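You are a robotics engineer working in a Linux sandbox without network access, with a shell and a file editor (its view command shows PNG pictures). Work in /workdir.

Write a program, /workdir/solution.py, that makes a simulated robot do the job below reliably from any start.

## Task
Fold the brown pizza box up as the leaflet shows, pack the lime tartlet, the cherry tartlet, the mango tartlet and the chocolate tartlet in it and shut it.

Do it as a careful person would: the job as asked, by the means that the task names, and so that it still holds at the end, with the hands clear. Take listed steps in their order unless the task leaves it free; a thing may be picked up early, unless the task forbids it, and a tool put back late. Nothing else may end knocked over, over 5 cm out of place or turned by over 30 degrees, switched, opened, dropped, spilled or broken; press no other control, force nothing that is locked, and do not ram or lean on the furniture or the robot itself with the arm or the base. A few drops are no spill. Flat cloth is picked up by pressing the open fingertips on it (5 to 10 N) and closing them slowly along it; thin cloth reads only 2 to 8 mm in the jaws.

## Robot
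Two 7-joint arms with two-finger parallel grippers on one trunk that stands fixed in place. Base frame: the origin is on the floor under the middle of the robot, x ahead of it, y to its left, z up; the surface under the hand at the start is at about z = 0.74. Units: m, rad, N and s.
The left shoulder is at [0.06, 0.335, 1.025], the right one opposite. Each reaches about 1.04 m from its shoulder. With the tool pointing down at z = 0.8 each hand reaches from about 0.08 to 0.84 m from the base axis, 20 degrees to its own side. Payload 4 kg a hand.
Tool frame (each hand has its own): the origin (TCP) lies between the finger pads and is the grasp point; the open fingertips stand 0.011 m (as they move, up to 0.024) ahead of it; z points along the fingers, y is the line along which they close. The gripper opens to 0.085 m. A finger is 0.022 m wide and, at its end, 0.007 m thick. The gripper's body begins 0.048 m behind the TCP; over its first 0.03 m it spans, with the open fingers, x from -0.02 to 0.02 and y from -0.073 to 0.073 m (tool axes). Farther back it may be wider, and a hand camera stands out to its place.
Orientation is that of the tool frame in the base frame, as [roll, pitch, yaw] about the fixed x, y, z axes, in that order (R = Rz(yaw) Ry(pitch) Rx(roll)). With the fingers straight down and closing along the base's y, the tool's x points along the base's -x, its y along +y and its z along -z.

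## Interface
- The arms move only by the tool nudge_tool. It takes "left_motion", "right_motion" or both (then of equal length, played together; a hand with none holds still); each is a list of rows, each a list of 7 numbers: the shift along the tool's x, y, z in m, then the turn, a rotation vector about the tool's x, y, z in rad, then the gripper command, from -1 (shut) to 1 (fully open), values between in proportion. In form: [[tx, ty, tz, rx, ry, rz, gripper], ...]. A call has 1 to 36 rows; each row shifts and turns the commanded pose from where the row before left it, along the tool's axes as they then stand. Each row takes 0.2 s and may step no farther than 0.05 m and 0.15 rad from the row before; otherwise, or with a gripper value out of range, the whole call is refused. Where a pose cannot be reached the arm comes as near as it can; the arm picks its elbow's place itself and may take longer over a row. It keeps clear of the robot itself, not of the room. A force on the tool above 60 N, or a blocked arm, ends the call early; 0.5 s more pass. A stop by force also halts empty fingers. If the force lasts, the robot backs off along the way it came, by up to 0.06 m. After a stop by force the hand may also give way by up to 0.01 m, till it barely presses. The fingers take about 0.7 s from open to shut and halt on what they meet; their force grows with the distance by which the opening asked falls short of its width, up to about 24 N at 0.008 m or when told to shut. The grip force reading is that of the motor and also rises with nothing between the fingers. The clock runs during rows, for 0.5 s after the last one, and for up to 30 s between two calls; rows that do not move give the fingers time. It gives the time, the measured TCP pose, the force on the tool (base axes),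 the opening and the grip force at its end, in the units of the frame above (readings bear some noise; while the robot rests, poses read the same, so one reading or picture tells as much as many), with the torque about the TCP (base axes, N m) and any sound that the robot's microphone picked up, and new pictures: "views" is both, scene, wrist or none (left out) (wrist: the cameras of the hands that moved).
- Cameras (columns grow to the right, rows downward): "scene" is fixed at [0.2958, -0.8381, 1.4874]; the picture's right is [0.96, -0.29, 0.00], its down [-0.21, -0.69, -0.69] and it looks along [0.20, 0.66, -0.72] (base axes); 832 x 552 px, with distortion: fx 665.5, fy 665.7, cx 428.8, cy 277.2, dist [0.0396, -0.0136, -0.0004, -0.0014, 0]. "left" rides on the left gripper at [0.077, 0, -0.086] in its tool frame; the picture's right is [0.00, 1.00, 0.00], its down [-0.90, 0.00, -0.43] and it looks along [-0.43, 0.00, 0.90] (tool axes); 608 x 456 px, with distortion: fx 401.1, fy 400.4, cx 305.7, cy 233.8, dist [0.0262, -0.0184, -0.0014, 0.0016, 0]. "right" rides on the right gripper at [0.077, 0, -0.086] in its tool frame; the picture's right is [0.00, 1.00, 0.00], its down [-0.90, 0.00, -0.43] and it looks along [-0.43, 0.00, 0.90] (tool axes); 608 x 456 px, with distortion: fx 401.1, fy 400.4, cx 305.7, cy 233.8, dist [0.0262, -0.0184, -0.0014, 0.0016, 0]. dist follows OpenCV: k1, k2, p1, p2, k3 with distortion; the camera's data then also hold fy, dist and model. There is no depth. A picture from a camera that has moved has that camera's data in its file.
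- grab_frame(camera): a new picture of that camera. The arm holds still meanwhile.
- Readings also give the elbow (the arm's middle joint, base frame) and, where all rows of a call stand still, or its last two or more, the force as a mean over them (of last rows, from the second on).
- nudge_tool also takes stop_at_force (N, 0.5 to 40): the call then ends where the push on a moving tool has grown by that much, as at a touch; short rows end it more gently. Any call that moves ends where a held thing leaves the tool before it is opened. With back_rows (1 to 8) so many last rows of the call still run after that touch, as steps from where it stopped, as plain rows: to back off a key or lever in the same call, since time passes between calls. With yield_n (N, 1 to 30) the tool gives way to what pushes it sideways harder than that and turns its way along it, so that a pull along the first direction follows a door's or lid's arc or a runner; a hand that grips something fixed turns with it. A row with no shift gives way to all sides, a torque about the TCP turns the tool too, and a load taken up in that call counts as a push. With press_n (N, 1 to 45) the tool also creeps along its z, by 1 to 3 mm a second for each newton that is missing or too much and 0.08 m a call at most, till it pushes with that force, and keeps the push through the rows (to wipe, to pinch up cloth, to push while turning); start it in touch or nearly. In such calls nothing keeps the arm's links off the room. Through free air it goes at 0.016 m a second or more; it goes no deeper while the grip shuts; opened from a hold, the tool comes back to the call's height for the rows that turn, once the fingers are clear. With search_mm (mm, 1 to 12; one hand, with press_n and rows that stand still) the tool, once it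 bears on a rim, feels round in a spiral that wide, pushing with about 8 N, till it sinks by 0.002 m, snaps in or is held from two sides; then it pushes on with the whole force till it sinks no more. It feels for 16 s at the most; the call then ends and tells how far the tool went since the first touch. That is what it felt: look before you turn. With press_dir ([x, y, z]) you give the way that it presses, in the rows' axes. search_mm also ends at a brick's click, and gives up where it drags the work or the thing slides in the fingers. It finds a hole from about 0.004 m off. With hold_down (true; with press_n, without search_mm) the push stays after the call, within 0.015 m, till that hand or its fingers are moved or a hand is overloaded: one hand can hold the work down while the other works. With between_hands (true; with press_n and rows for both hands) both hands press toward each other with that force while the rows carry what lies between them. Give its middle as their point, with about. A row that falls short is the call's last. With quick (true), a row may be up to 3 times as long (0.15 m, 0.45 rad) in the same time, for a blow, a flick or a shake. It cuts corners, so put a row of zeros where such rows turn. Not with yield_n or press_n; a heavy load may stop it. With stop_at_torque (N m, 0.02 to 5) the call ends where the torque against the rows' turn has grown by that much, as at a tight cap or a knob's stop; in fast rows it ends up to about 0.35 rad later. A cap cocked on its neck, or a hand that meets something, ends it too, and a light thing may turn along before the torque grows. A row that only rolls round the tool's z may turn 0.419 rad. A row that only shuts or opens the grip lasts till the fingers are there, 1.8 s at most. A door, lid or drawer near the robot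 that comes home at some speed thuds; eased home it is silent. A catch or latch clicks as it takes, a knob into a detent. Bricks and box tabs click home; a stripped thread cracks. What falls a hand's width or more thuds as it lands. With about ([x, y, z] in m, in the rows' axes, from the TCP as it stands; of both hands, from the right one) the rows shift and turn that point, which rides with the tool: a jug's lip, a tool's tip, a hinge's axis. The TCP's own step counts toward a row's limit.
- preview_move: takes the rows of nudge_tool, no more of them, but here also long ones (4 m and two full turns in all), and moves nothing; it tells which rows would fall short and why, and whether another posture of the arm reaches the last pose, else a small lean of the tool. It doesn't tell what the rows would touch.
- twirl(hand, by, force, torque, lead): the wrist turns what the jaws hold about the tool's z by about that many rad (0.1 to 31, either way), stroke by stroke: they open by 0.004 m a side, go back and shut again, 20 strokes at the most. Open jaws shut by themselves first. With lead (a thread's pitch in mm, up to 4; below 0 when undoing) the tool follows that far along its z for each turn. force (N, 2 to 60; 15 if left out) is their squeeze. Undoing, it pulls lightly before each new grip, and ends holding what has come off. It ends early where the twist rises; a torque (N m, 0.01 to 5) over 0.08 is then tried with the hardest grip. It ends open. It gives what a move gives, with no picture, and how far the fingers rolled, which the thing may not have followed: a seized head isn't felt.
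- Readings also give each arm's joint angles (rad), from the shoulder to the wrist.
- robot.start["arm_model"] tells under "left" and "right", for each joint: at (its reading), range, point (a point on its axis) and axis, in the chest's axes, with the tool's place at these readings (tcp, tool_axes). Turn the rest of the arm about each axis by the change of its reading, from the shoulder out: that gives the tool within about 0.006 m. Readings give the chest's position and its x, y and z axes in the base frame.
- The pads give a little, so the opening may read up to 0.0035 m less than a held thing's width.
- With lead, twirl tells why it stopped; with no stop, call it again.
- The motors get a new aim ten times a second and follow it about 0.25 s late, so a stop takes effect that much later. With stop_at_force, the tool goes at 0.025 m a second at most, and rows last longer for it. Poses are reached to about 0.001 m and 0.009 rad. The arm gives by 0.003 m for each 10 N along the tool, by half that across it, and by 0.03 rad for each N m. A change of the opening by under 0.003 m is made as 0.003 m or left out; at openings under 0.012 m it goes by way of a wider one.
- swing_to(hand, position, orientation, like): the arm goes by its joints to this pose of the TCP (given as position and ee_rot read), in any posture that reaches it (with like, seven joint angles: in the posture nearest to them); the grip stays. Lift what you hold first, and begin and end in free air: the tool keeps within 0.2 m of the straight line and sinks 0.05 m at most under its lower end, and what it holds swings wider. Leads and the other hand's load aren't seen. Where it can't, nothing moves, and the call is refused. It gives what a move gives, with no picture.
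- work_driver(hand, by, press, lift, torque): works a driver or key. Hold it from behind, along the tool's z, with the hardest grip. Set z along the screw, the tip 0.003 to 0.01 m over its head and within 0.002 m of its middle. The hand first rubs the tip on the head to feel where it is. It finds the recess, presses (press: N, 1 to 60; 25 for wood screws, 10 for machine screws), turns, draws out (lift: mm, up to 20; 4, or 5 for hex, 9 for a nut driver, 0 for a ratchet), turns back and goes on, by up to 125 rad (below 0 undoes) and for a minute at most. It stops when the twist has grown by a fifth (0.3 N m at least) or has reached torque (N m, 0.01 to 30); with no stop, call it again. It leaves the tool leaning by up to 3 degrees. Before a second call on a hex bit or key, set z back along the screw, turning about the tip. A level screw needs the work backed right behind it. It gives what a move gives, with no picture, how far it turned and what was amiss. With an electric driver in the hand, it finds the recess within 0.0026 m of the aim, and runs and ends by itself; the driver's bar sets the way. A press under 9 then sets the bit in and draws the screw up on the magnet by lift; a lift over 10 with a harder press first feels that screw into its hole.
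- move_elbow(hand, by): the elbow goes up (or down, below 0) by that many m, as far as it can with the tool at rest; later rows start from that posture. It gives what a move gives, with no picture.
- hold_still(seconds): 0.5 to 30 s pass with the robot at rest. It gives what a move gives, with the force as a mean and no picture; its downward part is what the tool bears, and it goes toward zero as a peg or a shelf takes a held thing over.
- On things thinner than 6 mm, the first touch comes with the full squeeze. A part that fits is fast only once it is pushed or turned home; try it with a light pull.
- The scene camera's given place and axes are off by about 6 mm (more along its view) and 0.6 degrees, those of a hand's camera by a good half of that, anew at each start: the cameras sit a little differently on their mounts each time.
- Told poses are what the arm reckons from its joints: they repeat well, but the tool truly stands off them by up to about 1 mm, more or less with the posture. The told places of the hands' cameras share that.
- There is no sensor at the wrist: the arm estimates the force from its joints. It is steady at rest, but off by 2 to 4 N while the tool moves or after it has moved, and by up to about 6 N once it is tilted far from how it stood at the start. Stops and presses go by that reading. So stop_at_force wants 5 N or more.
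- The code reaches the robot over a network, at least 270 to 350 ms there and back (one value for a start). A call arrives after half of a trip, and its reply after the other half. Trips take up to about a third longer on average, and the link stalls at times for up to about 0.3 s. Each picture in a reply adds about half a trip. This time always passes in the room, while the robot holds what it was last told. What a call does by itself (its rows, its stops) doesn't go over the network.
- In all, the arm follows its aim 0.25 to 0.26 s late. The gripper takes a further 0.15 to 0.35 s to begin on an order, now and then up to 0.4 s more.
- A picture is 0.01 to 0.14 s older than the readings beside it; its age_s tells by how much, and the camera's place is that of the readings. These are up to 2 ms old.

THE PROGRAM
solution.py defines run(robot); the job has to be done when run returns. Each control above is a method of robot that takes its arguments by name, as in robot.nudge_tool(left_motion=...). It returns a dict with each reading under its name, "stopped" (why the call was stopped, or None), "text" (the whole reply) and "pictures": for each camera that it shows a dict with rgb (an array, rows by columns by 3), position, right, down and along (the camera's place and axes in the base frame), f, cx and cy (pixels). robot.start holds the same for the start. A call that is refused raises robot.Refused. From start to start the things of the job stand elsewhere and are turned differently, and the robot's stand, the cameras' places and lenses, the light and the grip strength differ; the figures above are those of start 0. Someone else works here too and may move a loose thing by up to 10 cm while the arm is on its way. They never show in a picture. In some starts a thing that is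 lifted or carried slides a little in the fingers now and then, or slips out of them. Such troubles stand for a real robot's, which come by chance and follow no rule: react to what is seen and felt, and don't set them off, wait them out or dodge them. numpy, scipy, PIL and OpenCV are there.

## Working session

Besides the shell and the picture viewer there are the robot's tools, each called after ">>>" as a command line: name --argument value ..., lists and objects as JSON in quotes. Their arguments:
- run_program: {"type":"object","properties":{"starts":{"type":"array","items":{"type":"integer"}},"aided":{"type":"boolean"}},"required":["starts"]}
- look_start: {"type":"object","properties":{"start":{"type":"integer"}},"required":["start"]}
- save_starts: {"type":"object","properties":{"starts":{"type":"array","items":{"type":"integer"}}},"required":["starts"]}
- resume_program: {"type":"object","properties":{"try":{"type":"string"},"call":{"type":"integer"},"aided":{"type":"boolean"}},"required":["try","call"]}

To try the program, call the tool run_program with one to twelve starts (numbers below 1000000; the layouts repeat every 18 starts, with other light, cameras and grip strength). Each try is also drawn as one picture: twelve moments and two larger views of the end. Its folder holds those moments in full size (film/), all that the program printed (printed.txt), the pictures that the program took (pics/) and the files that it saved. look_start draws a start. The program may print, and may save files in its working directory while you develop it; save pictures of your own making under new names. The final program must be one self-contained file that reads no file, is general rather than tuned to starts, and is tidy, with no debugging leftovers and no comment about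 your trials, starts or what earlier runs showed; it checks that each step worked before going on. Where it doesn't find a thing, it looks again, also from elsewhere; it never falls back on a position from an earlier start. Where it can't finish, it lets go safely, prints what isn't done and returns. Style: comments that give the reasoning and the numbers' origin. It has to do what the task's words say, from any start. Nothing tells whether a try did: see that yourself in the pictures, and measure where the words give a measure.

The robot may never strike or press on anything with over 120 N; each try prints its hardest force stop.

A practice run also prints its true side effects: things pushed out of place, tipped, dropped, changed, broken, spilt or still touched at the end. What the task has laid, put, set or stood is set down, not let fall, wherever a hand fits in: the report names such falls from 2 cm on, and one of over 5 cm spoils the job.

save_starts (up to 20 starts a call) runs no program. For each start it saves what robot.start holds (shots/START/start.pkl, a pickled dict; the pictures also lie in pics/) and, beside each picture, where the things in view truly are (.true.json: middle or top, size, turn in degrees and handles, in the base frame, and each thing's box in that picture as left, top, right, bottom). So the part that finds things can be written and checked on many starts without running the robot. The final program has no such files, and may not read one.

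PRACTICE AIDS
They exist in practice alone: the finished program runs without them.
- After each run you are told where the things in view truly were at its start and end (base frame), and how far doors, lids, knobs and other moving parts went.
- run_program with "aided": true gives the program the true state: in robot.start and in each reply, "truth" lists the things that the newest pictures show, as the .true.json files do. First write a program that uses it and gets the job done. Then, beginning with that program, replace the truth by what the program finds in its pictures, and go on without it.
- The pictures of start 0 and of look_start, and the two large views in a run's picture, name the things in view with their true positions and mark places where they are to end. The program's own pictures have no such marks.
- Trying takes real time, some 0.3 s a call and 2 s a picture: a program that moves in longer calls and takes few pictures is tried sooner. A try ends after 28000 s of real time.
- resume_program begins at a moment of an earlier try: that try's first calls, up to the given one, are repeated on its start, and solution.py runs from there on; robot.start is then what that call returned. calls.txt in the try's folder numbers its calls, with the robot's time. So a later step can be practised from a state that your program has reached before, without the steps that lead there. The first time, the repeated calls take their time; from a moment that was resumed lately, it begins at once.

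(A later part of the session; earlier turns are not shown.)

```bash
cd /workdir; cat src/p6.py
```

```text
# --------------------------------------------------------------------------- the job

# Where a finger comes down beside the blank to take hold of an edge (box frame).
BITE_SPOTS = vec((-153, 0, 0), (153, 0, 0), (-141, 243, 0), (141, 243, 0), (0, -209, 0), (0, 376, 0))
# Where the tartlets go: room for the fingers all round, and for the wings and the flap along the walls.
SLOTS = [vec(36, 40, CARD), vec(-36, 40, CARD), vec(36, -34, CARD), vec(-36, -34, CARD)]
SAG = 15                # a held tartlet can slide this far down before its rim leaves the fingertips
# Places of the fingertips (x, y to the hand's own side, z) from which the cameras look outward for tartlets.
LOOKOUTS = [(600, 330, 350), (600, 150, 330), (440, 420, 330), (440, 150, 330)]

# How the creases stand when a step has worked, and when it has broken off and the card has sprung back.
LOCKED = {'front': 89.5, 'top': 85, 'inner': 94,
          **dict.fromkeys(['near side', 'far side', 'near front ear', 'far front ear'], 89)}
FRONT_STATES = [{}, *[{'front': 45, 'top': 18 + inner / 2.5, 'inner': inner} for inner in (5, 23, 42, 60)]]
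ROCKED_STATES = [{'floor': 35, 'back': 0}, {'floor': 0, 'back': 35}, {'floor': 0, 'back': 0}]
RAISED_STATES = [{'floor': 0, 'back': 43, 'lid': 15}, {'floor': 0, 'back': 37, 'lid': 0}]
SHUT_STATES = [{'back': 89, 'lid': 91,
                **dict.fromkeys(['flap', 'near wing', 'far wing', 'near back ear', 'far back ear'], 89)},
               {'back': 51, 'lid': 55, 'flap': 66}, {'back': 43, 'lid': 15, 'flap': 66}]
TIPPED = 31             # by the panels' areas, the flat lid outweighs a tray that stands up this far
SHUT = 169              # from this slope on the flap is behind the wall; a lid that doesn't hold springs back to 105


class Job:
    """The steps of the job. Each one starts from a fresh look and ends with one that checks it."""

    def __init__(self, robot):
        self.arms = Arms(robot)
        self.mounts = {hand: np.zeros(6) for hand in HANDS}
        self.box = self.table = None
        self.front = self.rear = None       # the hands on the front wall's side and on the lid's side
        self.tartlets = {}                  # where each was last seen or set down, in the room
        self.sighted = set()                # those that have been seen since they were last asked for
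        self.fallen = set()                 # those that slipped out and have to be set down properly
        self.bias = np.zeros(3)             # from where the box is seen to where it is felt
        self.extra = dict.fromkeys(PANELS, 0)       # how much farther a crease has to be folded on another try

    # ------------------------------------------------------------------ seeing

    def shoot(self, paths):
        """Moves, comes to rest and takes a picture with each hand that moved."""
        self.arms.travel(paths, views='wrist')
        pictures = [Picture(self.arms.reply['pictures'][hand], self.mounts[hand], self.arms.gap[hand] < 5)
                    for hand in paths]
        for found in map(find_tartlets, pictures):
            self.tartlets.update(found)
            self.sighted.update(found)
        return pictures

    def headroom(self):
        return max(self.box.height() + 40, 110)

    def rise(self, hand):
        """A waypoint straight above the hand that clears the box."""
        tip, along = self.arms.tip(hand), self.arms.measured(hand)[1][:, 2] @ self.arms.frame.axes
        return Way(self.arms.nearest(hand, vec(*tip[:2], max(tip[2], self.headroom())), along))

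    def shoot_box(self, higher=0):
        """One camera above the tray and one above the lid, each looking toward its end of the box.

        When either stands up, the front hand stays outside and tilts to look in, which shows the whole floor.
        """
        self.arms.frame = upright = Frame(hand=self.box.frame.hand)
        standing = self.headroom() > 150
        views = (((-130, 240, 0.55), (207, 320, 0)) if standing else ((-62, 230, 0), (262, 230, 0)))
        paths = {}
        for hand, camera, (y, z, tilt) in zip((self.front, self.rear), (Y, -Y), views):
            tip, along = upright.from_room(self.box.frame.to_room((0, y, z + higher))), -Z + tilt * Y
            paths[hand] = [self.rise(hand), Way(self.arms.nearest(hand, tip, along), along, camera, 0)]
        return self.shoot(paths)

    def look(self, creases=(), guesses=({},)):
        """Finds the box anew and measures the named creases.

        Each guess holds angles that a step may have left; the one that suits the pictures best is taken.
        """
        folds = [{**self.box.folds, **guess} for guess in guesses]
        frame = self.box.frame
        # A good fit finds 0.8 of the outline and a wrong one 0.4; glare and things beside the box lie between.
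        for higher, enough in ((0, 0.7), (50, 0.6), (0, 0.5)):
            boxes = [Box(frame, guess) for guess in folds]
            self.box = max(boxes, key=Box.height)
            pictures = self.shoot_box(higher)
            box, share = refine(pictures, best_fit(pictures, boxes, creases), creases)
            # A box that has moved far is looked at again from right above its new place.
            if share > enough and np.linalg.norm(box.frame.origin - frame.origin) < 30:
                self.box, self.arms.frame = box, box.frame.shifted(self.bias)
                return
            frame = box.frame
        raise Trouble('the box does not look as it should')

    def look_out(self, names):
        """Looks around from one place after another until the named tartlets have been seen."""
        self.arms.frame, pictures = ROOM, []
        self.sighted -= set(names)
        for x, y, z in LOOKOUTS:
            pictures += self.shoot({hand: [self.rise(hand), Way(vec(x, side * y, z), -Z, -side * Y, 0)]
                                    for hand, side in zip(HANDS, (1, -1))})
            if self.sighted.issuperset(names):
                return pictures
        pictures += self.shoot_box()
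        if not self.sighted.issuperset(names):
            raise Trouble('not in sight: the %s tartlet' % min(set(names) - self.sighted))
        return pictures

    def survey(self):
        """Finds the blank, the tartlets, the table's edge and the leaflet, and calibrates the hand cameras."""
        self.arms.frame, paths = ROOM, {}
        for hand, side in zip(HANDS, (1, -1)):
            paths[hand] = [Way(vec(420, side * 230, 350), -Z, -X, 0)]
            if np.abs(np.subtract(self.arms.reply[hand + '_joint angles'], POSTURE)).max() > 2:
                self.arms.swing(hand, paths[hand][0].tip)
        first = self.shoot(paths)
        self.box = search_blank(first)
        self.front, self.rear = HANDS[::-1] if self.box.frame.hand > 0 else HANDS
        # Between the two views each hand makes a quarter turn, which tells its camera's offset from the box's.
        second = self.shoot_box()
        for mount in self.mounts.values():
            mount[:] = 0
        self.box, share = refine(first + second, refine(first + second, self.box)[0], calibrate=True)
        if share < 0.6:
            raise Trouble('the blank was not found')
        around = self.look_out([name for name in FILLINGS if name not in self.tartlets])
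        self.table = Table(second + around, self.box, self.tartlets)

    # ------------------------------------------------------------------ handling a tartlet

    def grasp_for(self, name, hand, lean):
        """The fingers' direction and the camera's side for taking a tartlet where it stands (room frame).

        The hand leans by `lean` toward the robot, or as its reach demands, and turns if a finger would have no room.
        """
        place, walls = self.tartlets[name], rim(self.box)[0][0]
        walls = walls[(walls[:, 2] > 6) & (walls[:, 2] < 120), :2]
        others = [spot[:2] for other, spot in self.tartlets.items() if other != name]

        def room(camera):
            fingers = place[:2] + np.outer([-41, 41], np.cross(Z, camera)[:2])
            return min([20, *(np.linalg.norm(fingers - spot, axis=1).min() - 27 for spot in others),
                        np.linalg.norm(fingers[:, None] - walls, axis=2).min(initial=20)])

        side = 1 if hand == 'left' else -1
        camera = max((turned(Z, side * yaw) @ -X for yaw in (0, 30, -30, 60, 90)), key=room)
        leaning = [-Z * cosd(angle) - camera * sind(angle)
                   for angle in sorted(range(-15, 36, 5), key=lambda angle: abs(angle - lean))]
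        return min(leaning, key=lambda along: sum(np.linalg.norm(self.arms.overreach(hand, place + height * Z, along))
                                                  for height in (5, 65))), camera

    @staticmethod
    def grip_offset(along):
        """From a tartlet's foot to the fingertips that hold it by the rim, 4 mm clear of the ground."""
        return RIM * Z + along * (RIM - 4 - 11 * np.hypot(*along[:2])) / -along[2]

    def pick(self, name, hand, lean=0):
        """Takes a tartlet by its rim; returns the fingers' direction."""
        arms = self.arms
        arms.frame, other = ROOM, HANDS[hand == 'left']
        arms.travel({other: [self.rise(other), Way(vec(430, 430 if other == 'left' else -430, 260), -Z, -X)]})
        for _ in range(4):
            place, (along, camera) = self.tartlets[name], self.grasp_for(name, hand, lean)
            offset = self.grip_offset(along)
            ways = [Way(place + offset + 60 * Z, along, camera, 85)]
            if np.linalg.norm(arms.tip(hand) - ways[0].tip) > 40:
                over = arms.nearest(hand, place + offset + self.headroom() * Z, along)
                ways = [self.rise(hand), Way(over, along, camera, 85)] + ways
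            # It may have been moved while the hand was on its way, so the last look is from right above it.
            seen = find_tartlets(self.shoot({hand: ways})[0]).get(name)
            if seen is None:
                arms.move({hand: [self.rise(hand)]})
                self.look_out([name])
                raise Trouble('the %s tartlet was not where it had been' % name)
            if np.linalg.norm(seen - place) < 15:
                break
        arms.move({hand: [Way(seen + offset + 48 * Z, gap=70, rows=3)]})
        arms.move({hand: [Way(seen + offset + self.ground(seen) * Z)]}, stop_at_force=8)
        # The fluted rim is 51 to 53 mm across and the grip grows by 2.6 N a mm, while 7 N leave a dent.
        # The jaws chatter on the soft pastry if they creep up to it, so each try is one clean step.
        for gap in (51, 50, 49, 48, 47):
            with suppress(Trouble):         # the first touch is at times taken for a lost grip
                arms.move({hand: [Way(gap=60, rows=4), Way(gap=gap, rows=4)]})
            arms.wait(0.8)
            if self.gripping(hand, 1.5):
                return along, camera
        self.let_go(name, hand)
        raise Trouble('the %s tartlet is not in the fingers' % name)

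    def gripping(self, hand, force=1.0):
        return 45 < self.arms.opening(hand) < 56 and self.arms.reply[hand + '_grip_force'] >= force

    def ground(self, place):
        """The height of what lies under a place: card or the table."""
        x, y, _ = self.box.frame.from_room(place)
        flat = self.box.folds['back'] < 10
        return CARD if abs(x) < 91 and -97 < y < (323 if flat else 97) else 0

    def carry(self, name, hand, grasp, route):
        """Carries the held tartlet's foot along (room place, fingers' direction) pairs and sets it down."""
        arms, (along, camera) = self.arms, grasp
        route = [(vec(*self.tartlets[name][:2], route[0][0][2]), along)] + route
        ways = [Way(place + self.grip_offset(direction), direction, camera, rows=2) for place, direction in route]
        try:
            try:
                arms.move({hand: ways[:-1]}, step=25)
            except Trouble:
                # One that has only slid in the fingers is set down and taken anew, but not on top of a wall.
                if not self.gripping(hand) or arms.tip(hand)[2] < ways[-2].tip[2] - 10:
                    raise
                arms.move({hand: ways[-2:-1]}, step=25)
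            with suppress(Trouble):     # one that has slid touches down early
                arms.move({hand: [ways[-1], Way()]}, stop_at_force=8)
            if not self.gripping(hand):
                raise Trouble('the %s tartlet slipped out' % name)
            if arms.tip(hand)[2] > ways[-1].tip[2] + SAG + 5:
                arms.move({hand: ways[-2::-1]}, step=25)
                raise Trouble('something stands where the %s tartlet is to go' % name)
        except Trouble:
            self.fallen.add(name)
            raise
        finally:
            # Also after a stop: a tartlet that is still held is lowered until it stands, never let fall.
            self.let_go(name, hand)

    def let_go(self, name, hand):
        arms = self.arms
        offset = self.grip_offset(arms.measured(hand)[1][:, 2])
        place = (arms.tip(hand) - offset) * vec(1, 1, 0)
        down = place + offset + self.ground(place) * Z
        if self.gripping(hand) and arms.tip(hand)[2] > down[2] + 3:
            with suppress(Trouble):
                arms.move({hand: [Way(down)]}, stop_at_force=6)
        self.tartlets[name] = place
        with suppress(Trouble):
            arms.move({hand: [Way(gap=63, rows=4)]})
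        arms.move({hand: [Way(gap=63), Way(arms.tip(hand) + 10 * Z, rows=2), Way(arms.tip(hand) + 65 * Z)]})

    def carry_height(self, name, places):
        """A tartlet goes just above the table, so that a slip does no harm, unless another is in the way."""
        line = np.vstack([np.linspace(start[:2], end[:2], 30) for start, end in zip(places, places[1:])])
        near = any(np.linalg.norm(line - spot[:2], axis=1).min() < 82
                   for other, spot in self.tartlets.items() if other != name)
        return SAG + (33 if near else 3)

    def make_room(self, frames, margin):
        """Sets aside any tartlet that the box, going through these places, or the fingers at its edges would hit."""
        pegs = [place + 8 * out for across in SIDES for place, out, _ in in_nooks(across)]
        outline = np.vstack([np.vstack([rim(Box(frame, self.box.folds))[0][0, ::3], frame.to_room(pegs)])[:, :2]
                             for frame in frames])
        spots = frames[-1].to_room(BITE_SPOTS)[:, :2]

        def clearance(places):
            """Beyond the tartlet's radius of 27 mm, the card gets 5 mm and a finger 21."""
            places = places[..., :2]
            return np.minimum(KDTree(outline).query(places)[0] - 32, KDTree(spots).query(places)[0] - 48)

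        for name in FILLINGS:
            if clearance(self.tartlets[name]) >= margin:
                continue
            hand = 'left' if self.tartlets[name][1] > 0 else 'right'
            self.arms.frame = ROOM
            free = GRID[::3, ::3][mean_over(self.table.top, 0, 45)[::3, ::3] > 0.98]
            free = free[(clearance(free) > margin + 15) & (np.abs(free[:, 1]) < 540)]
< truncated lines 263-512 >
...box.folds.update(LOCKED)
            return
        self.raise_front()
        roll((0, -38), over_front(100, 33, wall=88), over_front(110, 33), over_front(120, 34), over_front(130, 35))
        # The holder bears down harder as the tabs scrape over the floor, which takes up to 27 N.
        roll((5, -46), over_front(140, 36), over_front(148, 37), over_front(155, 38))
        roll((12, -50), over_front(160, 38, push=(-14, -1)), over_front(165, 38, push=(-22, 0), rows=3))
        roll((18, -50), over_front(170, 38, push=(-27, 1), rows=3), over_front(175, 38, push=(-30, 2), rows=3),
             over_front(180, 38, push=(-30, 0), rows=4))
        # Now the inner wall lies against the ears, which tells where the box is more exactly than the cameras.
        wall = arms.tip(hand)[1] - 11
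        if wall < -100 or arms.force(hand)[1] > -12:
            raise Trouble('the front wall has slipped from under the finger')
        felt = arms.frame.to_room((0, wall + 89.8, 0))
        # Turned to a flat side, the fingers widen above the wall and press its top, which drives the tabs home.
        roll((7, -40), at_foot(wall, 0, 12, (-14, 2), 4),
             *[at_foot(wall, turn, 12, (-14, 0)) for turn in range(15, 91, 15)])
        roll((6, -36), at_foot(wall, 90, 6, (-13, -12), 4), at_foot(wall, 90, 5, (-13, -36), 8), Way(rows=2))
        roll((0, -30), at_foot(wall + 1, 90, 8, rows=5), at_foot(wall + 15, 90, 12), at_foot(wall + 25, 90, 70))
        self.leave()
        if arms.clicks < 2:
            raise Trouble("the front wall's tabs did not click home")
        self.box.folds.update(LOCKED)
        self.look((), FRONT_STATES)
        if self.box.folds['front'] < 80:
            raise Trouble('the front wall has sprung open again')
        self.bias = np.clip(self.box.frame.from_room(felt)[1], -4, 4) * Y
        arms.frame = self.box.frame.shifted(self.bias)

    def fold_back(self):
        """Folds the back wall's crease by swinging the tray up, which leaves the lid flat on the table.

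        The tray springs back to 37 degrees, and the box stays lying on its lid. Should it come near to rocking
        back before the lid's edges are folded, this is done again.
        """
        arms, start, rest = self.arms, self.box.folds['floor'] + self.box.folds['back'], 38
        if self.box.folds['floor'] >= TIPPED:
            return
        self.make_room([self.box.frame], 0)
        hold, outside = holding((0, 120), 0.6 * Y, -30 * Z), on_tray(start, off=25)
        self.approach({self.rear: hold[0] + hold[1], self.front: [Way(outside.tip + 70 * Z, outside.along, -X, 0)]})
        arms.move({self.front: [outside, on_tray(start, off=4), on_tray(start, 9, rows=4)]
                   + [on_tray(angle, 9) for angle in np.linspace(start, 90, 28)]})
        arms.wait(15)       # the walls stop this crease at square, so it gets all the set that time can give
        arms.move({self.front: [on_tray(angle, np.interp(angle, [rest, 70], [3, 9])) for angle in range(88, rest, -2)]
                   + [on_tray(rest, off=5, rows=3), on_tray(rest, off=40)]})
        self.box.folds.update(floor=rest, back=0)
        self.leave()
        self.look(['floor'], ROCKED_STATES)
        if self.box.folds['floor'] < TIPPED:
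            raise Trouble('the back wall is not folded')

    # ------------------------------------------------------------------ the lid

    def fold_wing(self, across):
        self.fold_back()
        # Wings that lean in a little find their own way inside the walls as the lid comes down.
        self.crease_across(SIDES[across] + ' wing', across, 243, 87, 35.5, top=156, least=89)

    def fold_flap(self):
        self.fold_back()
        # Left short of square, the flap later presses against the front wall, and that keeps the lid shut.
        self.crease('flap', Fold((0, 322.7), Y, 35, -Y, 6), self.rear, self.front,
                    holding((0, 175), -0.4 * Y, vec(0, 8, -36)), top=112, least=56)

    def set_upright(self):
        """Rocks the box back onto its floor. It is held by its flap, so that the tray doesn't fall."""
        arms, hand = self.arms, self.rear
        tilt, flap, x = self.box.folds['floor'], self.box.folds['flap'], self.box.frame.pose[0]
        if tilt < 10:
            return
        # A box that was folded at the table's edge is moved in meanwhile, as the tartlets have to pass it there.
        # That is 49 mm at most, which keeps it within the room that was made for the flat blank.
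        shift = max(0, self.table.edge + 150 - x)
        toward_robot = max(0, x + shift - 530) / WRIST * X

        def by_flap(slope, radius=14, gap=0):
            radial = lid_axes(slope + flap)[0]
            return Way(lid_point(slope, 0, 182.9) + radius * radial + shift * slope / tilt * X,
                       toward_robot - radial, -X, gap)

        arms.travel({hand: [by_flap(0, 100, 26), by_flap(0, 45, 26)]})
        try:
            arms.move({hand: [by_flap(0, 14, 26), Way(gap=0, rows=6)]})
            arms.move({hand: [by_flap(slope) for slope in np.linspace(0, tilt + 2, 22)]})
        finally:
            with suppress(Trouble):
                arms.move({hand: [Way(gap=26, rows=5)]})
        arms.move({hand: [by_flap(tilt + 2, 55, 26)]})
        self.box.frame = self.box.frame.shifted(shift * X)
        self.look(['back', 'lid'], ROCKED_STATES)
        if self.box.folds['floor'] > 10:
            raise Trouble('the box does not stand on its floor')

    def raise_lid(self):
        """Starts the lid's crease while the floor is free to be held, so that the lid stays at about 60 degrees.

        From there a finger can shut it without lifting the box.
        """
        arms, hand, holder, back = self.arms, self.rear, self.front, self.box.folds['back']

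        def course(lid, force):
            """The back wall's crease is soft by now, so the lid's only folds once that wall has come to its stop."""
            return [on_lid(min(slope - lid, 90), max(slope - 90, lid), 160, np.interp(slope, [40, 125], [60, 20]),
                           force) for slope in np.linspace(back + lid, 125, 22)]

        # The holder stands well inside, or the tray would tip over its front edge, and leans away from the lid.
        hold, start = holding((0, -35), -0.58 * Y, -25 * Z, Y), on_lid(back - 8, 0, 160, 60, 0)
        self.approach({holder: hold[0] + hold[1], hand: [Way(start.tip + vec(0, 90, 90), start.along, -X, 0)]})
        arms.move({hand: [Way(start.tip + 70 * Y), start] + course(0, None)}, step=20)
        arms.wait(6)
        arms.move({hand: course(12, 0)[::-1] + [Way(start.tip + vec(0, 70, 30)), Way(start.tip + vec(0, 100, 140))]},
                  step=20)
        arms.move({holder: [Way(arms.tip(holder) + 3 * Z, rows=2), Way(arms.tip(holder) + 100 * Z)]})
        self.look(['back', 'lid'], RAISED_STATES)
        if self.box.slope() < 50:
            raise Trouble('the lid is not up')

    def shut(self):
        """One hand brings the lid over; the other backs the box, and is then a shoehorn for the flap."""
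        arms, hand, other = self.arms, self.rear, self.front
        if self.box.slope() >= SHUT:
            return
        start = on_lid(44, 16, 45, 57, 0)
        # The tartlets fill the floor, so the box isn't held down but backed by its front wall.
        self.approach({other: [at_front(-112, 90, 45), at_front(-112, 36, 45), at_front(-97.9, 36, 45, Y, 4)],
                       hand: [Way(vec(0, 360, 260), -Z - 0.5 * Y, -X, 0),
                              Way(start.tip + vec(0, 170, 90), start.along)]})
        arms.move({hand: [Way(start.tip + vec(0, 100, 40)), start]
                   + [on_lid(back, np.interp(back, [50, 90], [19, 30]), 45, np.interp(back, [50, 90], [57, 20]))
                      for back in range(50, 91, 5)]}, step=20)
        # Sliding forward on the lid keeps the back wall upright and gains the leverage for the flap.
        arms.move({hand: [on_lid(90, lid, np.interp(lid, [39, 69], [45, 80]), np.interp(lid, [39, 69], [20, 40]),
                                 drag=0.3) for lid in (*range(33, 70, 3), 71)]})
        # The flap's edge now hangs 25 mm above the wall and 12 mm outside it. The peg folds it in and stands on the
        # wall with its side 4 mm inside, so that the edge can only slide down into the box.
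        arms.move({other: [at_front(-104, 38, 45, rows=2), at_front(-114, 56, 8), at_front(-85, 48, 8, 4 * Y, 10),
                           at_front(-85, 46, 8, vec(0, 4, -8), 4)]})
        down = [on_lid(90, lid, 80, 40, force, 0.2, 2) for lid, force in zip(range(73, 86, 3), (6, 9, 10, 10, 8))]
        arms.move({hand: down + [Way(rows=2)]})
        if arms.tip(hand)[2] > down[-1].tip[2] + 5:
            raise Trouble('the flap does not go in')
        # The shoehorn draws out, and presses the lid home near its front edge.
        arms.move({other: [at_front(-88, 50, 8, rows=3), at_front(-96, 62, 15), at_front(-90, 90, 25),
                           at_front(-55, 90, 25), at_front(-55, 72, 25), at_front(-55, 54, 25, -2 * Z, 8),
                           Way(rows=2)]})
        arms.move({hand: [Way(arms.tip(hand) + vec(0, 20, 30), rows=4), Way(vec(0, 180, 130))]})
        arms.wait(4)        # for the creases to set
        arms.move({other: [at_front(-55, 62, 25, rows=5), at_front(-70, 130, 25)]})
        arms.wait(3)        # for a lid that doesn't hold to show it
        self.look(['lid'], SHUT_STATES)
        if self.box.slope() < SHUT:
            raise Trouble('the lid does not stay shut')

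    # ------------------------------------------------------------------ packing

    def packed(self, name):
        """Whether a tartlet has been set on the box's floor, clear of the wings and the flap."""
        return name not in self.fallen and np.abs(self.box.frame.from_room(self.tartlets[name]) - 2 * Y)[:2].max() < 49

    def pack_one(self, name):
        """Takes a tartlet to a free slot: low beside the box, and then just high enough over a wall."""
        behind = self.box.frame.from_room(self.tartlets[name])[1] > 100
        hand = self.rear if behind else self.front
        # Beside the lid the hand has to lean by 15 degrees to keep its body clear of it.
        grasp = along, camera = self.pick(name, hand, 15 if behind else 0)
        beside = -Z * cosd(15) - camera * sind(15) if behind else along
        self.fallen.discard(name)
        frame = self.box.frame
        x, y, _ = start = frame.from_room(self.tartlets[name])
        others = [frame.from_room(place) for other, place in self.tartlets.items() if other != name]
        inside = max(abs(x), abs(y)) < 90

        def merit(slot):
            """Room comes first. Then the slot on the tartlet's own side, so that it passes over no other."""
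            room = min(66, *(np.linalg.norm(slot - place) for place in others))
            return room - (np.linalg.norm(slot - start) / 50 if inside else (slot[1] > 0) != behind)

        slot = max(SLOTS, key=merit)
        # From behind the lid the way leads round its near side, from elsewhere over the front wall.
        if inside:
            route = [start]
        elif behind:
            route = [vec(x, max(y, 300), 0), vec(-128, 300, 0)] if x > -112 else [start]
            route.append(vec(-128, slot[1], 0))
        else:
            route = [vec(x, min(y, -143), 0), vec(slot[0], -143, 0)]
        route, slot = [frame.to_room(place) for place in route], frame.to_room(slot)
        low = self.carry_height(name, [self.tartlets[name]] + route) * Z
        high = (SAG + (36 if inside else 50)) * Z       # the tartlets are 30 mm high and the walls 45
        self.carry(name, hand, grasp, [(route[0] + low, along), *[(place + low, beside) for place in route[1:]],
                                       *[(route[-1] + high, beside)] * 2,
                                       (slot * vec(1, 1, 0) + high, along), (slot, along)])

    def pack(self):
        for name in FILLINGS:
            if not self.packed(name):
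                self.pack_one(name)
                self.sighted.clear()
                self.look(['back', 'lid'])      # the open lid sinks a little as time goes by
        if len(self.sighted) < len(FILLINGS):
            self.look_out(set(FILLINGS) - self.sighted)
        if not all(map(self.packed, FILLINGS)):
            raise Trouble('a tartlet is not in the box')

    # ------------------------------------------------------------------ the whole

    def steps(self):
        """Each step's name, its work, and what to measure after a failed try (as `look` takes it)."""
        return [('find the things', self.survey, ()),
                ('slide the blank into reach', self.place_blank, ()),
                ('fold the near side', lambda: self.fold_side(-1), (['near side'],)),
                ('fold the far side', lambda: self.fold_side(1), (['far side'],)),
                ('fold the front ears', lambda: self.fold_ears(-1), (['near front ear', 'far front ear'],)),
                ('fold the back ears', lambda: self.fold_ears(1), (['near back ear', 'far back ear'],)),
                ('lock the front wall', self.fold_front, (['front'], FRONT_STATES)),
                ('fold the back wall', self.fold_back, (['floor', 'back'], ROCKED_STATES)),
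                ('fold the near wing', lambda: self.fold_wing(-1), (['floor', 'near wing'], ROCKED_STATES)),
                ('fold the far wing', lambda: self.fold_wing(1), (['floor', 'far wing'], ROCKED_STATES)),
                ('fold the flap', self.fold_flap, (['floor', 'flap'], ROCKED_STATES)),
                ('set the box on its floor', self.set_upright, (['floor', 'back'], ROCKED_STATES)),
                ('raise the lid', self.raise_lid, (['back', 'lid'], RAISED_STATES)),
                ('pack the tartlets', self.pack, (['back', 'lid'],)),
                ('shut the lid', self.shut, (['lid'], SHUT_STATES))]

    def attempt(self, work, review, tries):
        """Does a step; after a failure the hands draw back, the box is looked at, and the step begins again."""
        for count in range(tries):
            try:
                if count:
                    self.arms.withdraw(130)
                    if self.table:
                        self.look(*review)
                work()
                return True
            except Trouble as trouble:
                print('  trouble:', trouble)
        return False


def run(robot):
    job = Job(robot)
    steps = job.steps()
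    for index, (_, work, review) in enumerate(steps):
        # Any of the four tartlets may be moved or slip, so packing gets more tries.
        if not job.attempt(work, review, 8 if work == job.pack else 4):
            with suppress(Trouble):
                job.arms.withdraw(150)
            print('Not done: ' + '; '.join(step[0] for step in steps[index:]) + '.')
            return
    print('Done: the box is folded, packed and shut.')
```

```bash
cd /workdir; sed -n 260,515p src/p6.py
```

```text
            self.arms.frame = ROOM
            free = GRID[::3, ::3][mean_over(self.table.top, 0, 45)[::3, ::3] > 0.98]
            free = free[(clearance(free) > margin + 15) & (np.abs(free[:, 1]) < 540)]
            for other, place in self.tartlets.items():
                free = free[np.linalg.norm(free - place, axis=1) > (100 if other != name else 0)]
            free = [place for place in free[np.argsort(np.linalg.norm(free - self.tartlets[name], axis=1))]
                    if place[0] > 370 and not self.arms.overreach(hand, place + 60 * Z).any()]
            if not free:
                raise Trouble('no room to set the %s tartlet aside' % name)
            grasp = self.pick(name, hand)
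            height = self.carry_height(name, [self.tartlets[name], free[0]])
            self.carry(name, hand, grasp, [(free[0] + height * Z, grasp[0]), (free[0], grasp[0])])
            self.look()

    # ------------------------------------------------------------------ placing the box

    def slide_blank(self, lowest, highest):
        """Slides the blank square in front of the robot, its floor's middle between these x.

        Both pegs take their places against the card, on the better of its two diagonals, and move as one.
        """
        arms, side = self.arms, self.box.frame.hand
        hands = (self.front, self.rear)

        def course():
            x, y, _ = pose = self.box.frame.pose
            inset = min((highest - lowest) / 2, 15)
            goal = vec(np.clip(x, lowest + inset, highest - inset), side * np.clip(side * y, -105, -75), 0)
            return [Frame(*between, side) for between in np.linspace(pose, goal, 9)]

        def leeway(pegs):
            """The pegs must stay on the table and off the leaflet, and should be in reach when upright."""
            tips = [(hand, frame.to_room(peg[0])) for frame in frames for hand, peg in zip(hands, pegs)]
            return min(min(tip[0] - self.table.edge,
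                           np.linalg.norm(self.table.leaflet - tip, axis=1).min(initial=99) - 20,
                           30 - np.linalg.norm(arms.overreach(hand, tip)) / 4) for hand, tip in tips)

        def ways(hand, peg):
            place, out, push = peg

            def at(frame, off=0, height=0, force=0 * Z, rows=1):
                tip = frame.to_room(place + off * out)
                along = unit(arms.overreach(hand, tip) - WRIST * Z)
                tip = arms.nearest(hand, tip + (height + 11 * np.hypot(*along[:2])) * Z, along)
                return Way(tip, along, frame.axes @ -X, 0, frame.axes @ force, rows)

            first, last, down = frames[0], frames[-1], push * Z
            return ([self.rise(hand), at(first, 9, 100)],
                    [at(first, 9, 10), at(first, 9, 0, down, 3), Way(), at(first, 0, 0, push, 4), Way()]
                    + [at(frame, 0, 0, push, rows) for frame in frames[1:]]
                    + [Way(rows=2), at(last, 4, 0, down, 2), at(last, 4, 6, rows=2), at(last, 4, 70)])

        for _ in range(4):
            x, y, yaw = self.box.frame.pose
            if lowest <= x <= highest and -120 <= side * y <= -60 and abs(yaw) < 2:
                return
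            self.make_room(course()[1:], 8)
            arms.frame, frames = ROOM, course()
            pegs = max(map(in_nooks, SIDES), key=leeway)
            stride = max(np.linalg.norm(frames[1].to_room(peg[0]) - frames[0].to_room(peg[0])) for peg in pegs)
            rows = 1 + int(stride / 8)
            paths = {hand: ways(hand, peg) for hand, peg in zip(hands, pegs)}
            arms.travel({hand: path[0] for hand, path in paths.items()})
            arms.move({hand: path[1] for hand, path in paths.items()})
            self.box = Box(frames[-1], self.box.folds)
            self.look()
        raise Trouble('the blank does not slide into place')

    def place_blank(self):
        """Both arms must reach all edges, and a finger needs 30 mm between the far edge and the leaflet."""
        leaflet, edge = self.table.leaflet, self.table.edge
        beside = np.abs(leaflet[:, 1] * self.box.frame.hand - 10) < 260
        highest = min(562, leaflet[beside, 0].min(initial=1000) - 182)
        lowest = max(edge + 150, min(490, highest - 20))
        if lowest > highest - 10:
            # The table's edge must not lie where a finger feels for the card: let the near edges overhang instead.
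            lowest, highest = edge + 101, edge + 111
        self.slide_blank(lowest, highest)
        self.make_room([self.box.frame], 4)

    # ------------------------------------------------------------------ folding

    def approach(self, paths):
        """Brings both hands in above the box, each from its own end, so that they don't meet on the way."""
        apart = max(0, 230 - (paths[self.rear][0].tip[1] - paths[self.front][0].tip[1])) / 2
        first = {}
        for hand, end in ((self.front, -1), (self.rear, 1)):
            way = paths[hand][0]
            tip = way.tip + vec(0, end * apart, max(20, self.headroom() - way.tip[2]))
            first[hand] = [Way(self.arms.nearest(hand, tip, way.along), way.along, way.camera, way.gap)]
        self.arms.travel(first)
        self.arms.move(paths)

    def leave(self):
        """Lifts both hands off the box and draws them apart."""
        tips = {hand: self.arms.tip(hand) for hand in HANDS}
        apart = max(0, 230 - (tips[self.rear][1] - tips[self.front][1])) / 2
        paths = {}
        for hand, end in ((self.front, -1), (self.rear, 1)):
            above = self.rise(hand)
            paths[hand] = [Way(tips[hand] + 3 * Z, rows=2), above, Way(above.tip + end * apart * Y)]
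        self.arms.move(paths)

    def bite(self, hand, fold, squeeze, rises):
        """Lifts a panel that lies flat on the table, where no finger gets under it.

        The peg presses against the card's edge and takes it up by friction, first a little and then far
        enough for the crease to keep 12 degrees. Each touch also measures where the edge is.
        """
        arms, out = self.arms, fold.out

        def lifting(angle):
            return (-squeeze * np.interp(angle, [15, 35], [1, 0.8]) * fold.radial(angle)
                    + fold.lift * min(1, 0.13 + 0.095 * angle) * fold.normal(angle))

        for rise in rises:
            # A light push on the table keeps the tip as low as it can be.
            arms.move({hand: [fold.way(0, -4 * Z, 2, off=3), Way(rows=2), fold.way(0, -4 * Z),
                              Way(push=-squeeze * out - 3 * Z, rows=3), Way(rows=2)]})
            miss = (arms.tip(hand) - fold.way(0).tip) @ out
            if abs(miss) > 6 or arms.force(hand) @ out > -0.35 * squeeze:
                raise Trouble('the edge is not where it was seen')
            arms.frame = arms.frame.shifted(miss * out)
            angles = fold.angle_at(np.r_[0, 0, np.arange(1, min(rise, 6)), np.arange(6, rise, 2), rise])
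            arms.move({hand: [fold.way(0, -squeeze * out - 3 * Z, 2)] + [fold.way(a, lifting(a)) for a in angles]})
            if arms.force(hand) @ out > -0.3 * squeeze:
                raise Trouble('the finger slipped off the edge')
            # Card that snaps back loses its set, so it is eased down.
            back = np.linspace(1, 0.35, 5)[1:] * angles[-1]
            arms.move({hand: [fold.way(a, -0.7 * squeeze * fold.radial(a)) for a in back]
                       + [fold.way(back[-1], rows=3, off=4)]})

    def push_up(self, hand, fold, start, top, lean, ears=0.0):
        """Folds a panel that stands `start` degrees off the table on to `top`; returns the force's course."""
        # The tip starts on the table, in case the panel has sprung back farther than expected.
        depth = min(fold.length * sind(start), 12)

        def push(angle):
            lift = fold.lift * min(1, 0.2 + (angle - start) / 25)
            if angle < 40:      # the edge is still carried by friction
                inward = min(2 + 1.85 * fold.lift, 1.1 * fold.lift / sind(angle))
                return -inward * fold.out + Z * (lift - inward * sind(angle)) / cosd(angle)
            if angle < 90:
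                return -fold.out * lift / sind(angle)
            return (lift + ears * max(0, angle - 131)) * fold.normal(angle)

        angles = [*np.arange(start, 45, 3), *np.arange(max(start, 48), top, 6), top, top, top]
        self.arms.move({hand: [fold.way(start, -3 * Z, 2, depth, off=4), Way(rows=2),
                               fold.way(start, push(start) - 3 * Z, 3, depth)]
                        + [fold.way(a, push(a), depth=np.interp(a, [12, 50, 70], [depth, 12, 9]),
                                    lean=np.interp(a, [50, top], [0, lean])) for a in angles]})
        return push

    def start_fold(self, fold, start, pusher, holder, hold, squeeze, rise):
        """Holds the box and gets the peg under the edge of a panel; returns the angle from which to push on."""
        arms = self.arms
        self.make_room([self.box.frame], 0)
        outside = fold.way(0, off=7) if start < 11 else fold.way(start, off=10)
        self.approach({holder: hold[0],
                       pusher: [Way(vec(*outside.tip[:2], 100), -Z, fold.camera, 0), Way(outside.tip + 8 * Z)]})
        if start >= 11:
            arms.move({holder: hold[1]})
            return start
        arms.move({holder: hold[1], pusher: [fold.way(0, -4 * Z, 3, off=5)]})
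        self.bite(pusher, fold, squeeze, (3, rise))
        return 12 if fold.length < 50 else 5

    def crease(self, name, fold, pusher, holder, hold, top, least, ears=0.0):
        """Folds a panel past its place, to `top`, so that it springs back to at least `least`."""
        if self.box.folds[name] >= least:
            return
        arms, lean, top = self.arms, 12, min(top + self.extra[name], 165)
        start = self.start_fold(fold, self.box.folds[name], pusher, holder, hold, 21, 25 if fold.length > 40 else 20)
        aim = top - 3
        push = self.push_up(pusher, fold, start, aim, lean, ears)
        for _ in range(3):
            short = top - fold.angle_under(arms.tip(pusher), lean)
            if short < 1:
                break
            aim += short
            arms.move({pusher: [fold.way(aim, push(top), 2, 9, lean), Way(rows=2)]})
        arms.wait(8)
        arms.move({pusher: [fold.way(a, fold.lift * fold.normal(a) * max(0, (a / top - KEPT) / (1 - KEPT)), 1, 9,
                                     np.interp(a, [50, top], [0, lean])) for a in np.arange(top, KEPT * top - 15, -8)]})
        self.leave()
        # A tray that stands up sinks a little as time goes by, so it is measured too.
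        self.look([name, 'floor'] if self.box.folds['floor'] > 10 else [name], [{name: KEPT * top}])
        if self.box.folds[name] < least:
            if self.box.folds[name] > least - 20:
                self.extra[name] += (least + 3 - self.box.folds[name]) / KEPT
            raise Trouble('the %s stands at %.0f degrees' % (name, self.box.folds[name]))

    def crease_across(self, name, across, y, half_width, length, **angles):
        """A side or a wing. The arm on that end of the box reaches farther, so it takes the far place of the two.

        The other hand holds the card down in line with the push and leans out of the pusher's way.
        """
        own, other = (self.rear, self.front) if y > 100 else (self.front, self.rear)
        pusher, holder = (own, other) if across > 0 else (other, own)
        hold = holding((-40 * across, y), (-0.42 if across > 0 else 0.15) * X, vec(8 * across, 0, -36))
        self.crease(name, Fold((across * half_width, y), across * X, length, -X, 6), pusher, holder, hold, **angles)

    def fold_side(self, across):
        # Sides that lean out leave the front wall without a stop; past 92 degrees their ears catch on the floor.
        self.crease_across(SIDES[across] + ' side', across, 0, 91.4, 43.3, top=145, least=82, ears=0.6)

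    def fold_ears(self, end):
        arms, top = self.arms, 149
        pusher, holder = (self.front, self.rear) if end < 0 else (self.rear, self.front)
        names = {across: '%s %s ear' % (word, 'front' if end < 0 else 'back') for across, word in SIDES.items()}
        hold = holding((0, -125 * end), -0.3 * end * Y, -15 * Z)
        self.approach({holder: hold[0] + hold[1], pusher: [Way(vec(0, 130 * end, 100), -Z, -X, 0)]})
        for across in [across for across, name in names.items() if self.box.folds[name] < 68]:
            start = around_ear(across, end, -42)
            arms.move({pusher: [Way(start.tip + 70 * Z), start]
                       + [around_ear(across, end, a) for a in [*range(-30, top, 10), top]]})
            arms.wait(4)
            # On the way back the peg must not slide outward along the ear: that would drag the side open.
            back = [around_ear(across, end, a) for a in range(top - 10, 104, -10)]
            clear = back[-1].tip + 27 * end * Y
            arms.move({pusher: back + [Way(clear, rows=4), Way(clear + 70 * Z)]})
        self.leave()
        self.look([*names.values(), 'near side', 'far side'], [dict.fromkeys(names.values(), 83)])
        if min(self.box.folds[name] for name in names.values()) < 68:
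            raise Trouble('an ear still stands out')

    def roll(self, holder_push, *ways):
        """Moves the front hand while the rear one goes over to a new force (y, z) that answers its push."""
        rows = sum(way.rows for way in ways)
        self.arms.move({self.front: list(ways), self.rear: [Way(push=vec(0, *holder_push), rows=rows)]})

    def raise_front(self):
        """Raises the front wall and bends its inner wall over until that is level, with the peg on top."""
        # A wall that has sprung back from an earlier try is curled, so it is pushed along the arc of its chord.
        top, curl = np.minimum(np.cumsum([self.box.folds['top'], self.box.folds['inner']]), [42, 102])
        chord = vec(42.9, 6.9, 41.6) @ np.exp(1j * np.radians([0, top, curl]))
        fold, lead = Fold((0, -96.6), -Y, abs(chord), Y, 275 / abs(chord)), np.angle(chord, deg=True)
        hold = holding((0, 80), 0.6 * Y, vec(0, -4, -36))
        start = self.start_fold(fold, min(self.box.folds['front'] + lead, 12), self.front, self.rear, hold, 13, 44)
        self.push_up(self.front, fold, start, 97 + 0.8 * lead, 0)
        # Pushed against its stop, the front wall levers the ears inward, where the inner wall would land on them.
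        # So the fingertip slides onto the free edge, draws the wall back by 6 degrees, and presses straight down.
        first = np.clip(curl + 15, 48, 98)
        self.roll((-3, -38), *[over_front(angle, 36, -11) for angle in (25, 35) if angle > curl + 10],
                  over_front(first - 2, 41, -11, 92), over_front(first, 41.6, 3, 92, (2, -3), 5))
        self.roll((0, -38), over_front(first, 41.6, 3, 86, (-1, -6), 4),
                  *[over_front(angle, 41.6, 3, 86, (-1, -6)) for angle in np.arange(first, 92, 10)])

    def fold_front(self):
        """Rolls the front wall over the ears, without letting go, until its two tabs click into the floor."""
        arms, hand, roll = self.arms, self.front, self.roll
        if arms.clicks >= 2 and self.box.folds['front'] > 80:
            self.box.folds.update(LOCKED)
            return
        self.raise_front()
        roll((0, -38), over_front(100, 33, wall=88), over_front(110, 33), over_front(120, 34), over_front(130, 35))
```

```bash
cd /workdir; cat src/p3.py
```

```text
# --------------------------------------------------------------------------- the box

# The box frame has its origin in the middle of the floor, y toward the lid and x away from the robot.
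# All sizes were measured on the flat blank, in mm.
CARD = 2.5              # thickness
MID = 1.3               # height of the creases' axes


def mirrored(half):
    return half + [(-x, y) for x, y in reversed(half)]


# name: (parent, a point of the crease, direction from the crease to the free edge, outline on the flat blank)
# The box can rock on the crease between the floor and the back wall, so both their angles count from the table.
PANELS = {
    'floor': (None, (0, 96.8), -Y, mirrored([(91.4, -96.6), (91.4, 96.8)])),
    'front': ('floor', (0, -96.6), -Y, mirrored([(93, -96.6), (93, -139.5)])),
    'top': ('front', (0, -139.5), -Y, mirrored([(89, -139.5), (89, -146.4)])),
    'inner': ('top', (0, -146.4), -Y, mirrored([(88.5, -146.4), (85.7, -188), (68, -188), (66, -191),
                                                (35, -191), (33, -188)])),
    'back': (None, (0, 96.8), Y, mirrored([(91.4, 96.8), (91.4, 139.8)])),
    'lid': ('back', (0, 139.8), Y, mirrored([(88, 139.8), (88, 322.7)])),
    'flap': ('lid', (0, 322.7), Y, mirrored([(82.5, 322.7), (71, 357.7)])),
}
SIDES = {-1: 'near', 1: 'far'}
for sign, word in SIDES.items():
    for name, parent, crease, out, outline in (
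            ('side', 'floor', (91.4, 0), sign * X, [(91.4, -93.3), (134.7, -93.3), (134.7, 93.3), (91.4, 93.3)]),
            ('front ear', word + ' side', (0, -93.3), -Y,
             [(94.5, -93.3), (132.7, -93.3), (132.7, -131), (122.5, -150), (94.5, -150)]),
            ('back ear', word + ' side', (0, 93.3), Y,
             [(94.5, 93.3), (132.7, 93.3), (132.7, 123.5), (123.5, 143.3), (94.5, 143.3)]),
            ('wing', 'lid', (87, 0), sign * X,
             [(87, 144), (100, 150), (114, 165), (122.5, 184), (122.5, 302.5), (87, 315.5)])):
        PANELS[word + ' ' + name] = (parent, (sign * crease[0], crease[1]), out, [(sign * x, y) for x, y in outline])


class Box:
    """Where the box lies (a Frame) and how far each crease is folded (degrees)."""

    def __init__(self, frame, folds=None):
        self.frame, self.folds = frame, dict(folds or dict.fromkeys(PANELS, 0.0))

    def values(self, names):
        return np.r_[self.frame.pose, [self.folds[name] for name in names]]

    def with_values(self, names, values):
        return Box(Frame(*values[:3], self.frame.hand), {**self.folds, **dict(zip(names, values[3:]))})

    def slope(self):
        """How far the lid has come over: 0 when it lies flat, 180 when it is shut."""
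        return self.folds['back'] + self.folds['lid']

    def height(self):
        return np.concatenate(self.corners(), 1)[..., 2].max()

    def corners(self):
        """For each panel its corners in the room: [outer or inner face, corner, xyz]."""
        placed, corners = {None: (self.frame.axes, self.frame.origin)}, []
        for name, (parent, crease, out, outline) in PANELS.items():
            (turn, shift), pivot = placed[parent], vec(*crease, MID)
            fold = turned(vec(out[1], -out[0], 0), self.folds[name])
            turn, shift = placed[name] = turn @ fold, shift + turn @ (pivot - fold @ pivot)
            corners.append(np.array([[(x, y, z) for x, y in outline] for z in (0, CARD)]) @ turn.T + shift)
        return corners


# --------------------------------------------------------------------------- pictures

# What one of a hand's own fingers hides of its picture (px) when shut and when open, with a margin for the
# camera's mounting. The other finger is its mirror image.
SHUT_FINGER = np.array([(-20, 456), (150, 340), (225, 340), (240, 282), (268, 266), (304, 266), (304, 456)])
OPEN_FINGER = np.array([(-20, 456), (-20, 410), (55, 350), (120, 285), (185, 285), (185, 380), (160, 456)])


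class Picture:
    """A picture with its camera, sorted into card, table and the rest."""

    def __init__(self, data, mount, shut=True):
        self.data, self.mount = data, mount
        self.rgb = cv2.GaussianBlur(np.asarray(data['rgb'], np.float32), (0, 0), 0.7)
        self.position = in_mm(data['position'])
        self.axes = np.column_stack([data['right'], data['down'], data['along']])
        finger = cv2.fillPoly(np.zeros(self.rgb.shape[:2], np.uint8), [SHUT_FINGER if shut else OPEN_FINGER], 1)
        self.clear = (finger | finger[:, ::-1]) == 0
        # Logs of colours' ratios don't depend on the light's strength. The table has as much red as blue, so
        # balancing those on it removes the colour cast. Card is then 0.3 to 0.6 warm and paper up to 0.15.
        warmth, green = self.tints(1)
        table = (green > 0.1) & (green - warmth / 2 > 0.05) & self.clear
        cast, level = (np.median(warmth[table]), np.median(green[table])) if table.any() else (0, 0.2)
        self.warmth, green = self.tints(np.exp(cast * vec(-0.5, 0, 0.5)))
        self.card = (self.warmth > 0.21) & (green < 0.16)
        self.table = (green > 0.45 * level) & ~self.card & self.clear      # glare halves its green at worst

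    def tints(self, gains):
        """How warm (red against blue) and how green each pixel is; the offset calms the noise in the dark."""
        red, green, blue = np.moveaxis(np.log(self.rgb * gains + 12), 2, 0)
        # Where a bright picture clips the red, it is put as far above green as green is above blue, as in card.
        red = np.where(self.rgb[..., 0] > 247, np.maximum(red, 2 * green - blue), red)
        return red - blue, green - (red + blue) / 2

    def project(self, points, mount=None):
        """Pixels of room points. `mount` is the camera's true shift (mm) and turn (mrad) in its told axes."""
        mount = self.mount if mount is None else mount
        seen = ((points - self.position) @ self.axes - mount[:3]) @ cv2.Rodrigues(mount[3:] / 1000)[0]
        # Far outside the view the lens's polynomial turns back on itself, hence the limits.
        x, y = np.moveaxis(np.clip(seen[..., :2] / np.maximum(seen[..., 2:], 10), -30, 30), -1, 0)
        k1, k2, p1, p2, _ = self.data['dist']
        square = np.minimum(x * x + y * y, 1.2)
        scale = 1 + k1 * square + k2 * square ** 2 + 2 * (p1 * np.clip(y, -1, 1) + p2 * np.clip(x, -1, 1))
        return np.stack([self.data['f'] * (x * scale + p2 * square) + self.data['cx'],
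                         self.data['fy'] * (y * scale + p1 * square) + self.data['cy']], -1)

    def at(self, layer, pixels):
        """Values of a layer at a table of pixels; 0 outside the picture."""
        return cv2.remap(layer.astype(np.float32), pixels.astype(np.float32), None, cv2.INTER_LINEAR)

    def silhouette(self, corners):
        mask = np.zeros(self.card.shape, np.uint8)
        pixels = np.rint(self.project(np.concatenate(corners, 1)) * 16).astype(np.int32)
        for panel in np.split(pixels, np.cumsum([panel.shape[1] for panel in corners])[:-1], 1):
            cv2.fillPoly(mask, [panel[0]], 1, shift=4)
            cv2.fillPoly(mask, [panel[1]], 1, shift=4)
        return mask


def overlap(pictures, box):
    """Pixels of card that the box's silhouette covers, less the other pixels that it covers."""
    corners, score = box.corners(), 0
    for picture in pictures:
        covered = (picture.silhouette(corners) > 0) & picture.clear
        score += 2 * np.count_nonzero(covered & picture.card) - np.count_nonzero(covered)
    return score


def climb(pictures, box):
    """Shifts and turns the box while the overlap grows."""
    pose, best, stride = box.frame.pose, overlap(pictures, box), 16
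    while stride >= 2:
        before = best
        for change in np.vstack([np.eye(3), -np.eye(3)]) * vec(1, 1, 0.3) * stride:
            score = overlap(pictures, box.with_values([], pose + change))
            if score > best:
                pose, best = pose + change, score
        stride /= 2 if best == before else 1
    return box.with_values([], pose)


def scan(pictures, box, name):
    """Tries all angles of a crease; the expected one stays unless another is clearly better."""
    highest = 54 if name == 'front' else 120        # the sides stop the front wall at 92, and it keeps 0.6 of that
    tries = [box.with_values([name], np.r_[box.frame.pose, angle]) for angle in range(0, highest + 1, 6)]
    best = max(tries, key=lambda other: overlap(pictures, other))
    return best if overlap(pictures, best) > overlap(pictures, box) + 150 else box


def best_fit(pictures, boxes, creases=()):
    """Coarse fit: of several guesses at the box, each one placed and bent to suit the pictures, the best."""
    boxes = [climb(pictures, box) for box in boxes]
    for name in creases:
        boxes = [scan(pictures, box, name) for box in boxes]
    return max(boxes, key=lambda box: overlap(pictures, box))


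def rim(box):
    """Points every 7 mm along all panels' edges, [face, point, xyz], and each one's edge and panel."""
    points, along, panels = [], [], []
    for (name, (_, _, _, outline)), corners in zip(PANELS.items(), box.corners()):
        for first in range(len(outline)):
            start, edge = corners[:, first - 1], corners[:, first] - corners[:, first - 1]
            count = int(np.linalg.norm(np.subtract(outline[first], outline[first - 1])) / 7)
            points.append(start[:, None] + edge[:, None] * (np.arange(count)[:, None] + 0.5) / max(count, 1))
            along += [edge[0] / np.linalg.norm(edge[0])] * count
            panels += [name] * count
    return np.concatenate(points, 1), np.array(along), np.array(panels)


def match_edges(picture, box, reach):
    """Looks for the card's edge across the box's silhouette, up to `reach` px to either side.

    Returns the rim points that should be seen, their faces and normals, and where along each normal
    the edge was found (nan for nowhere).
    """
    points, along, _ = rim(box)
    pixels = picture.project(points)
    normal = (picture.project(points[0] + along) - pixels[0]) @ [[0, 1], [-1, 0]]
    normal /= np.linalg.norm(normal, axis=1, keepdims=True) + 1e-9
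    across = lambda middle, steps: middle[:, None] + normal[:, None] * steps[:, None]
    covered = picture.at(picture.silhouette(box.corners()), across(pixels.mean(0), vec(-6, -3.5, 3.5, 6))) > 0.5
    normal[covered[:, 2]] *= -1
    face = (np.sum((pixels[1] - pixels[0]) * normal, 1) > 0).astype(int)
    pixels = pixels[face, np.arange(len(face))]
    steps = np.arange(-reach - 5, reach + 6.0)
    profile = across(pixels, steps)
    index = np.flatnonzero((covered[:, 0] == covered[:, 1]) & (covered[:, 2] == covered[:, 3])
                           & (covered[:, 1] != covered[:, 2]) & (picture.at(picture.clear, profile).min(1) > 0.99))
    found = np.full(len(index), np.nan)
    cards, colours = picture.at(picture.card, profile) > 0.5, picture.at(picture.rgb, profile)
    for row, (card, colour) in enumerate(zip(cards[index], colours[index])):
        ends = [i for i in np.flatnonzero(card[4:-5] & ~card[5:-4]) + 4
                if card[i - 3:i].all() and not card[i + 1:i + 5].any()]
        if ends:
            # The edge lies where the blend from the card's colour to the background's is half done.
            i = min(ends, key=lambda end: abs(steps[end]))
            blend = colour[i - 2:i + 5] @ vec(1, 0, -1)
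            share = np.clip((blend[1:-1] - blend[-1]) / max(blend[0] - blend[-1], 1), 0, 1)
            found[row] = steps[i] - 1.5 + share.sum() + pixels[index[row]] @ normal[index[row]]
    return index, face[index], normal[index], found


def refine(pictures, box, names=(), calibrate=False):
    """Fine fit of the box's place and the named creases to the card's edges, by least squares.

    With `calibrate` the cameras' mounts are fitted too. Returns the box and the share of its
    silhouette that was found within 2 px.
    """
    mounts = list({id(picture.mount): picture.mount for picture in pictures}.values()) if calibrate else []
    count = 3 + len(names)
    values = np.concatenate([box.values(names), *mounts])
    expected = np.r_[values[:count], np.zeros(6 * len(mounts))]
    # How far each value may well be off; the mounts' 3.5 mm and 6 mrad are the task's.
    spread = np.r_[20, 20, 5, np.full(len(names), 10), [3.5, 3.5, 3.5, 6, 6, 6] * len(mounts)]

    def misses(trial):
        points = rim(box.with_values(names, trial[:count]))[0]
        tried = {id(mount): part for mount, part in zip(mounts, trial[count:].reshape(-1, 6))}
        return np.concatenate([
            np.sum(picture.project(points[face, index], tried.get(id(picture.mount))) * normal, 1) - found
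            for picture, (index, face, normal, found) in zip(pictures, matches)])

    for reach in (14, 8, 4, 4):
        matches = [match_edges(picture, box, reach) for picture in pictures]
        miss = misses(values)
        slopes = np.nan_to_num([(misses(values + change) - miss) / 0.05 for change in np.eye(len(values)) * 0.05])
        # Edges that are far off for this round count less: they belong to something else.
        weights = np.nan_to_num(1 / (1 + (miss / (reach / 4)) ** 2))
        values = values - np.linalg.solve((slopes * weights) @ slopes.T + np.diag(spread ** -2.0),
                                          (slopes * weights) @ np.nan_to_num(miss) + (values - expected) / spread ** 2)
        box = box.with_values(names, values[:count])
        for mount, part in zip(mounts, values[count:].reshape(-1, 6)):
            mount[:] = part
    miss = misses(values)
    return box, np.count_nonzero(np.abs(miss) < 2) / max(len(miss), 40)


def search_blank(pictures):
    """Finds the flat blank anywhere on the table, with its lid to either side."""
    flat = [Box(Frame(x, y, yaw, hand)) for x in range(400, 800, 50) for y in range(-300, 301, 60)
            for yaw in range(-60, 61, 30) for hand in (1, -1)]
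    flat.sort(key=lambda box: -overlap(pictures, box))
    starts = [box for hand in (1, -1) for box in [box for box in flat if box.frame.hand == hand][:2]]
    return best_fit(pictures, starts)
```

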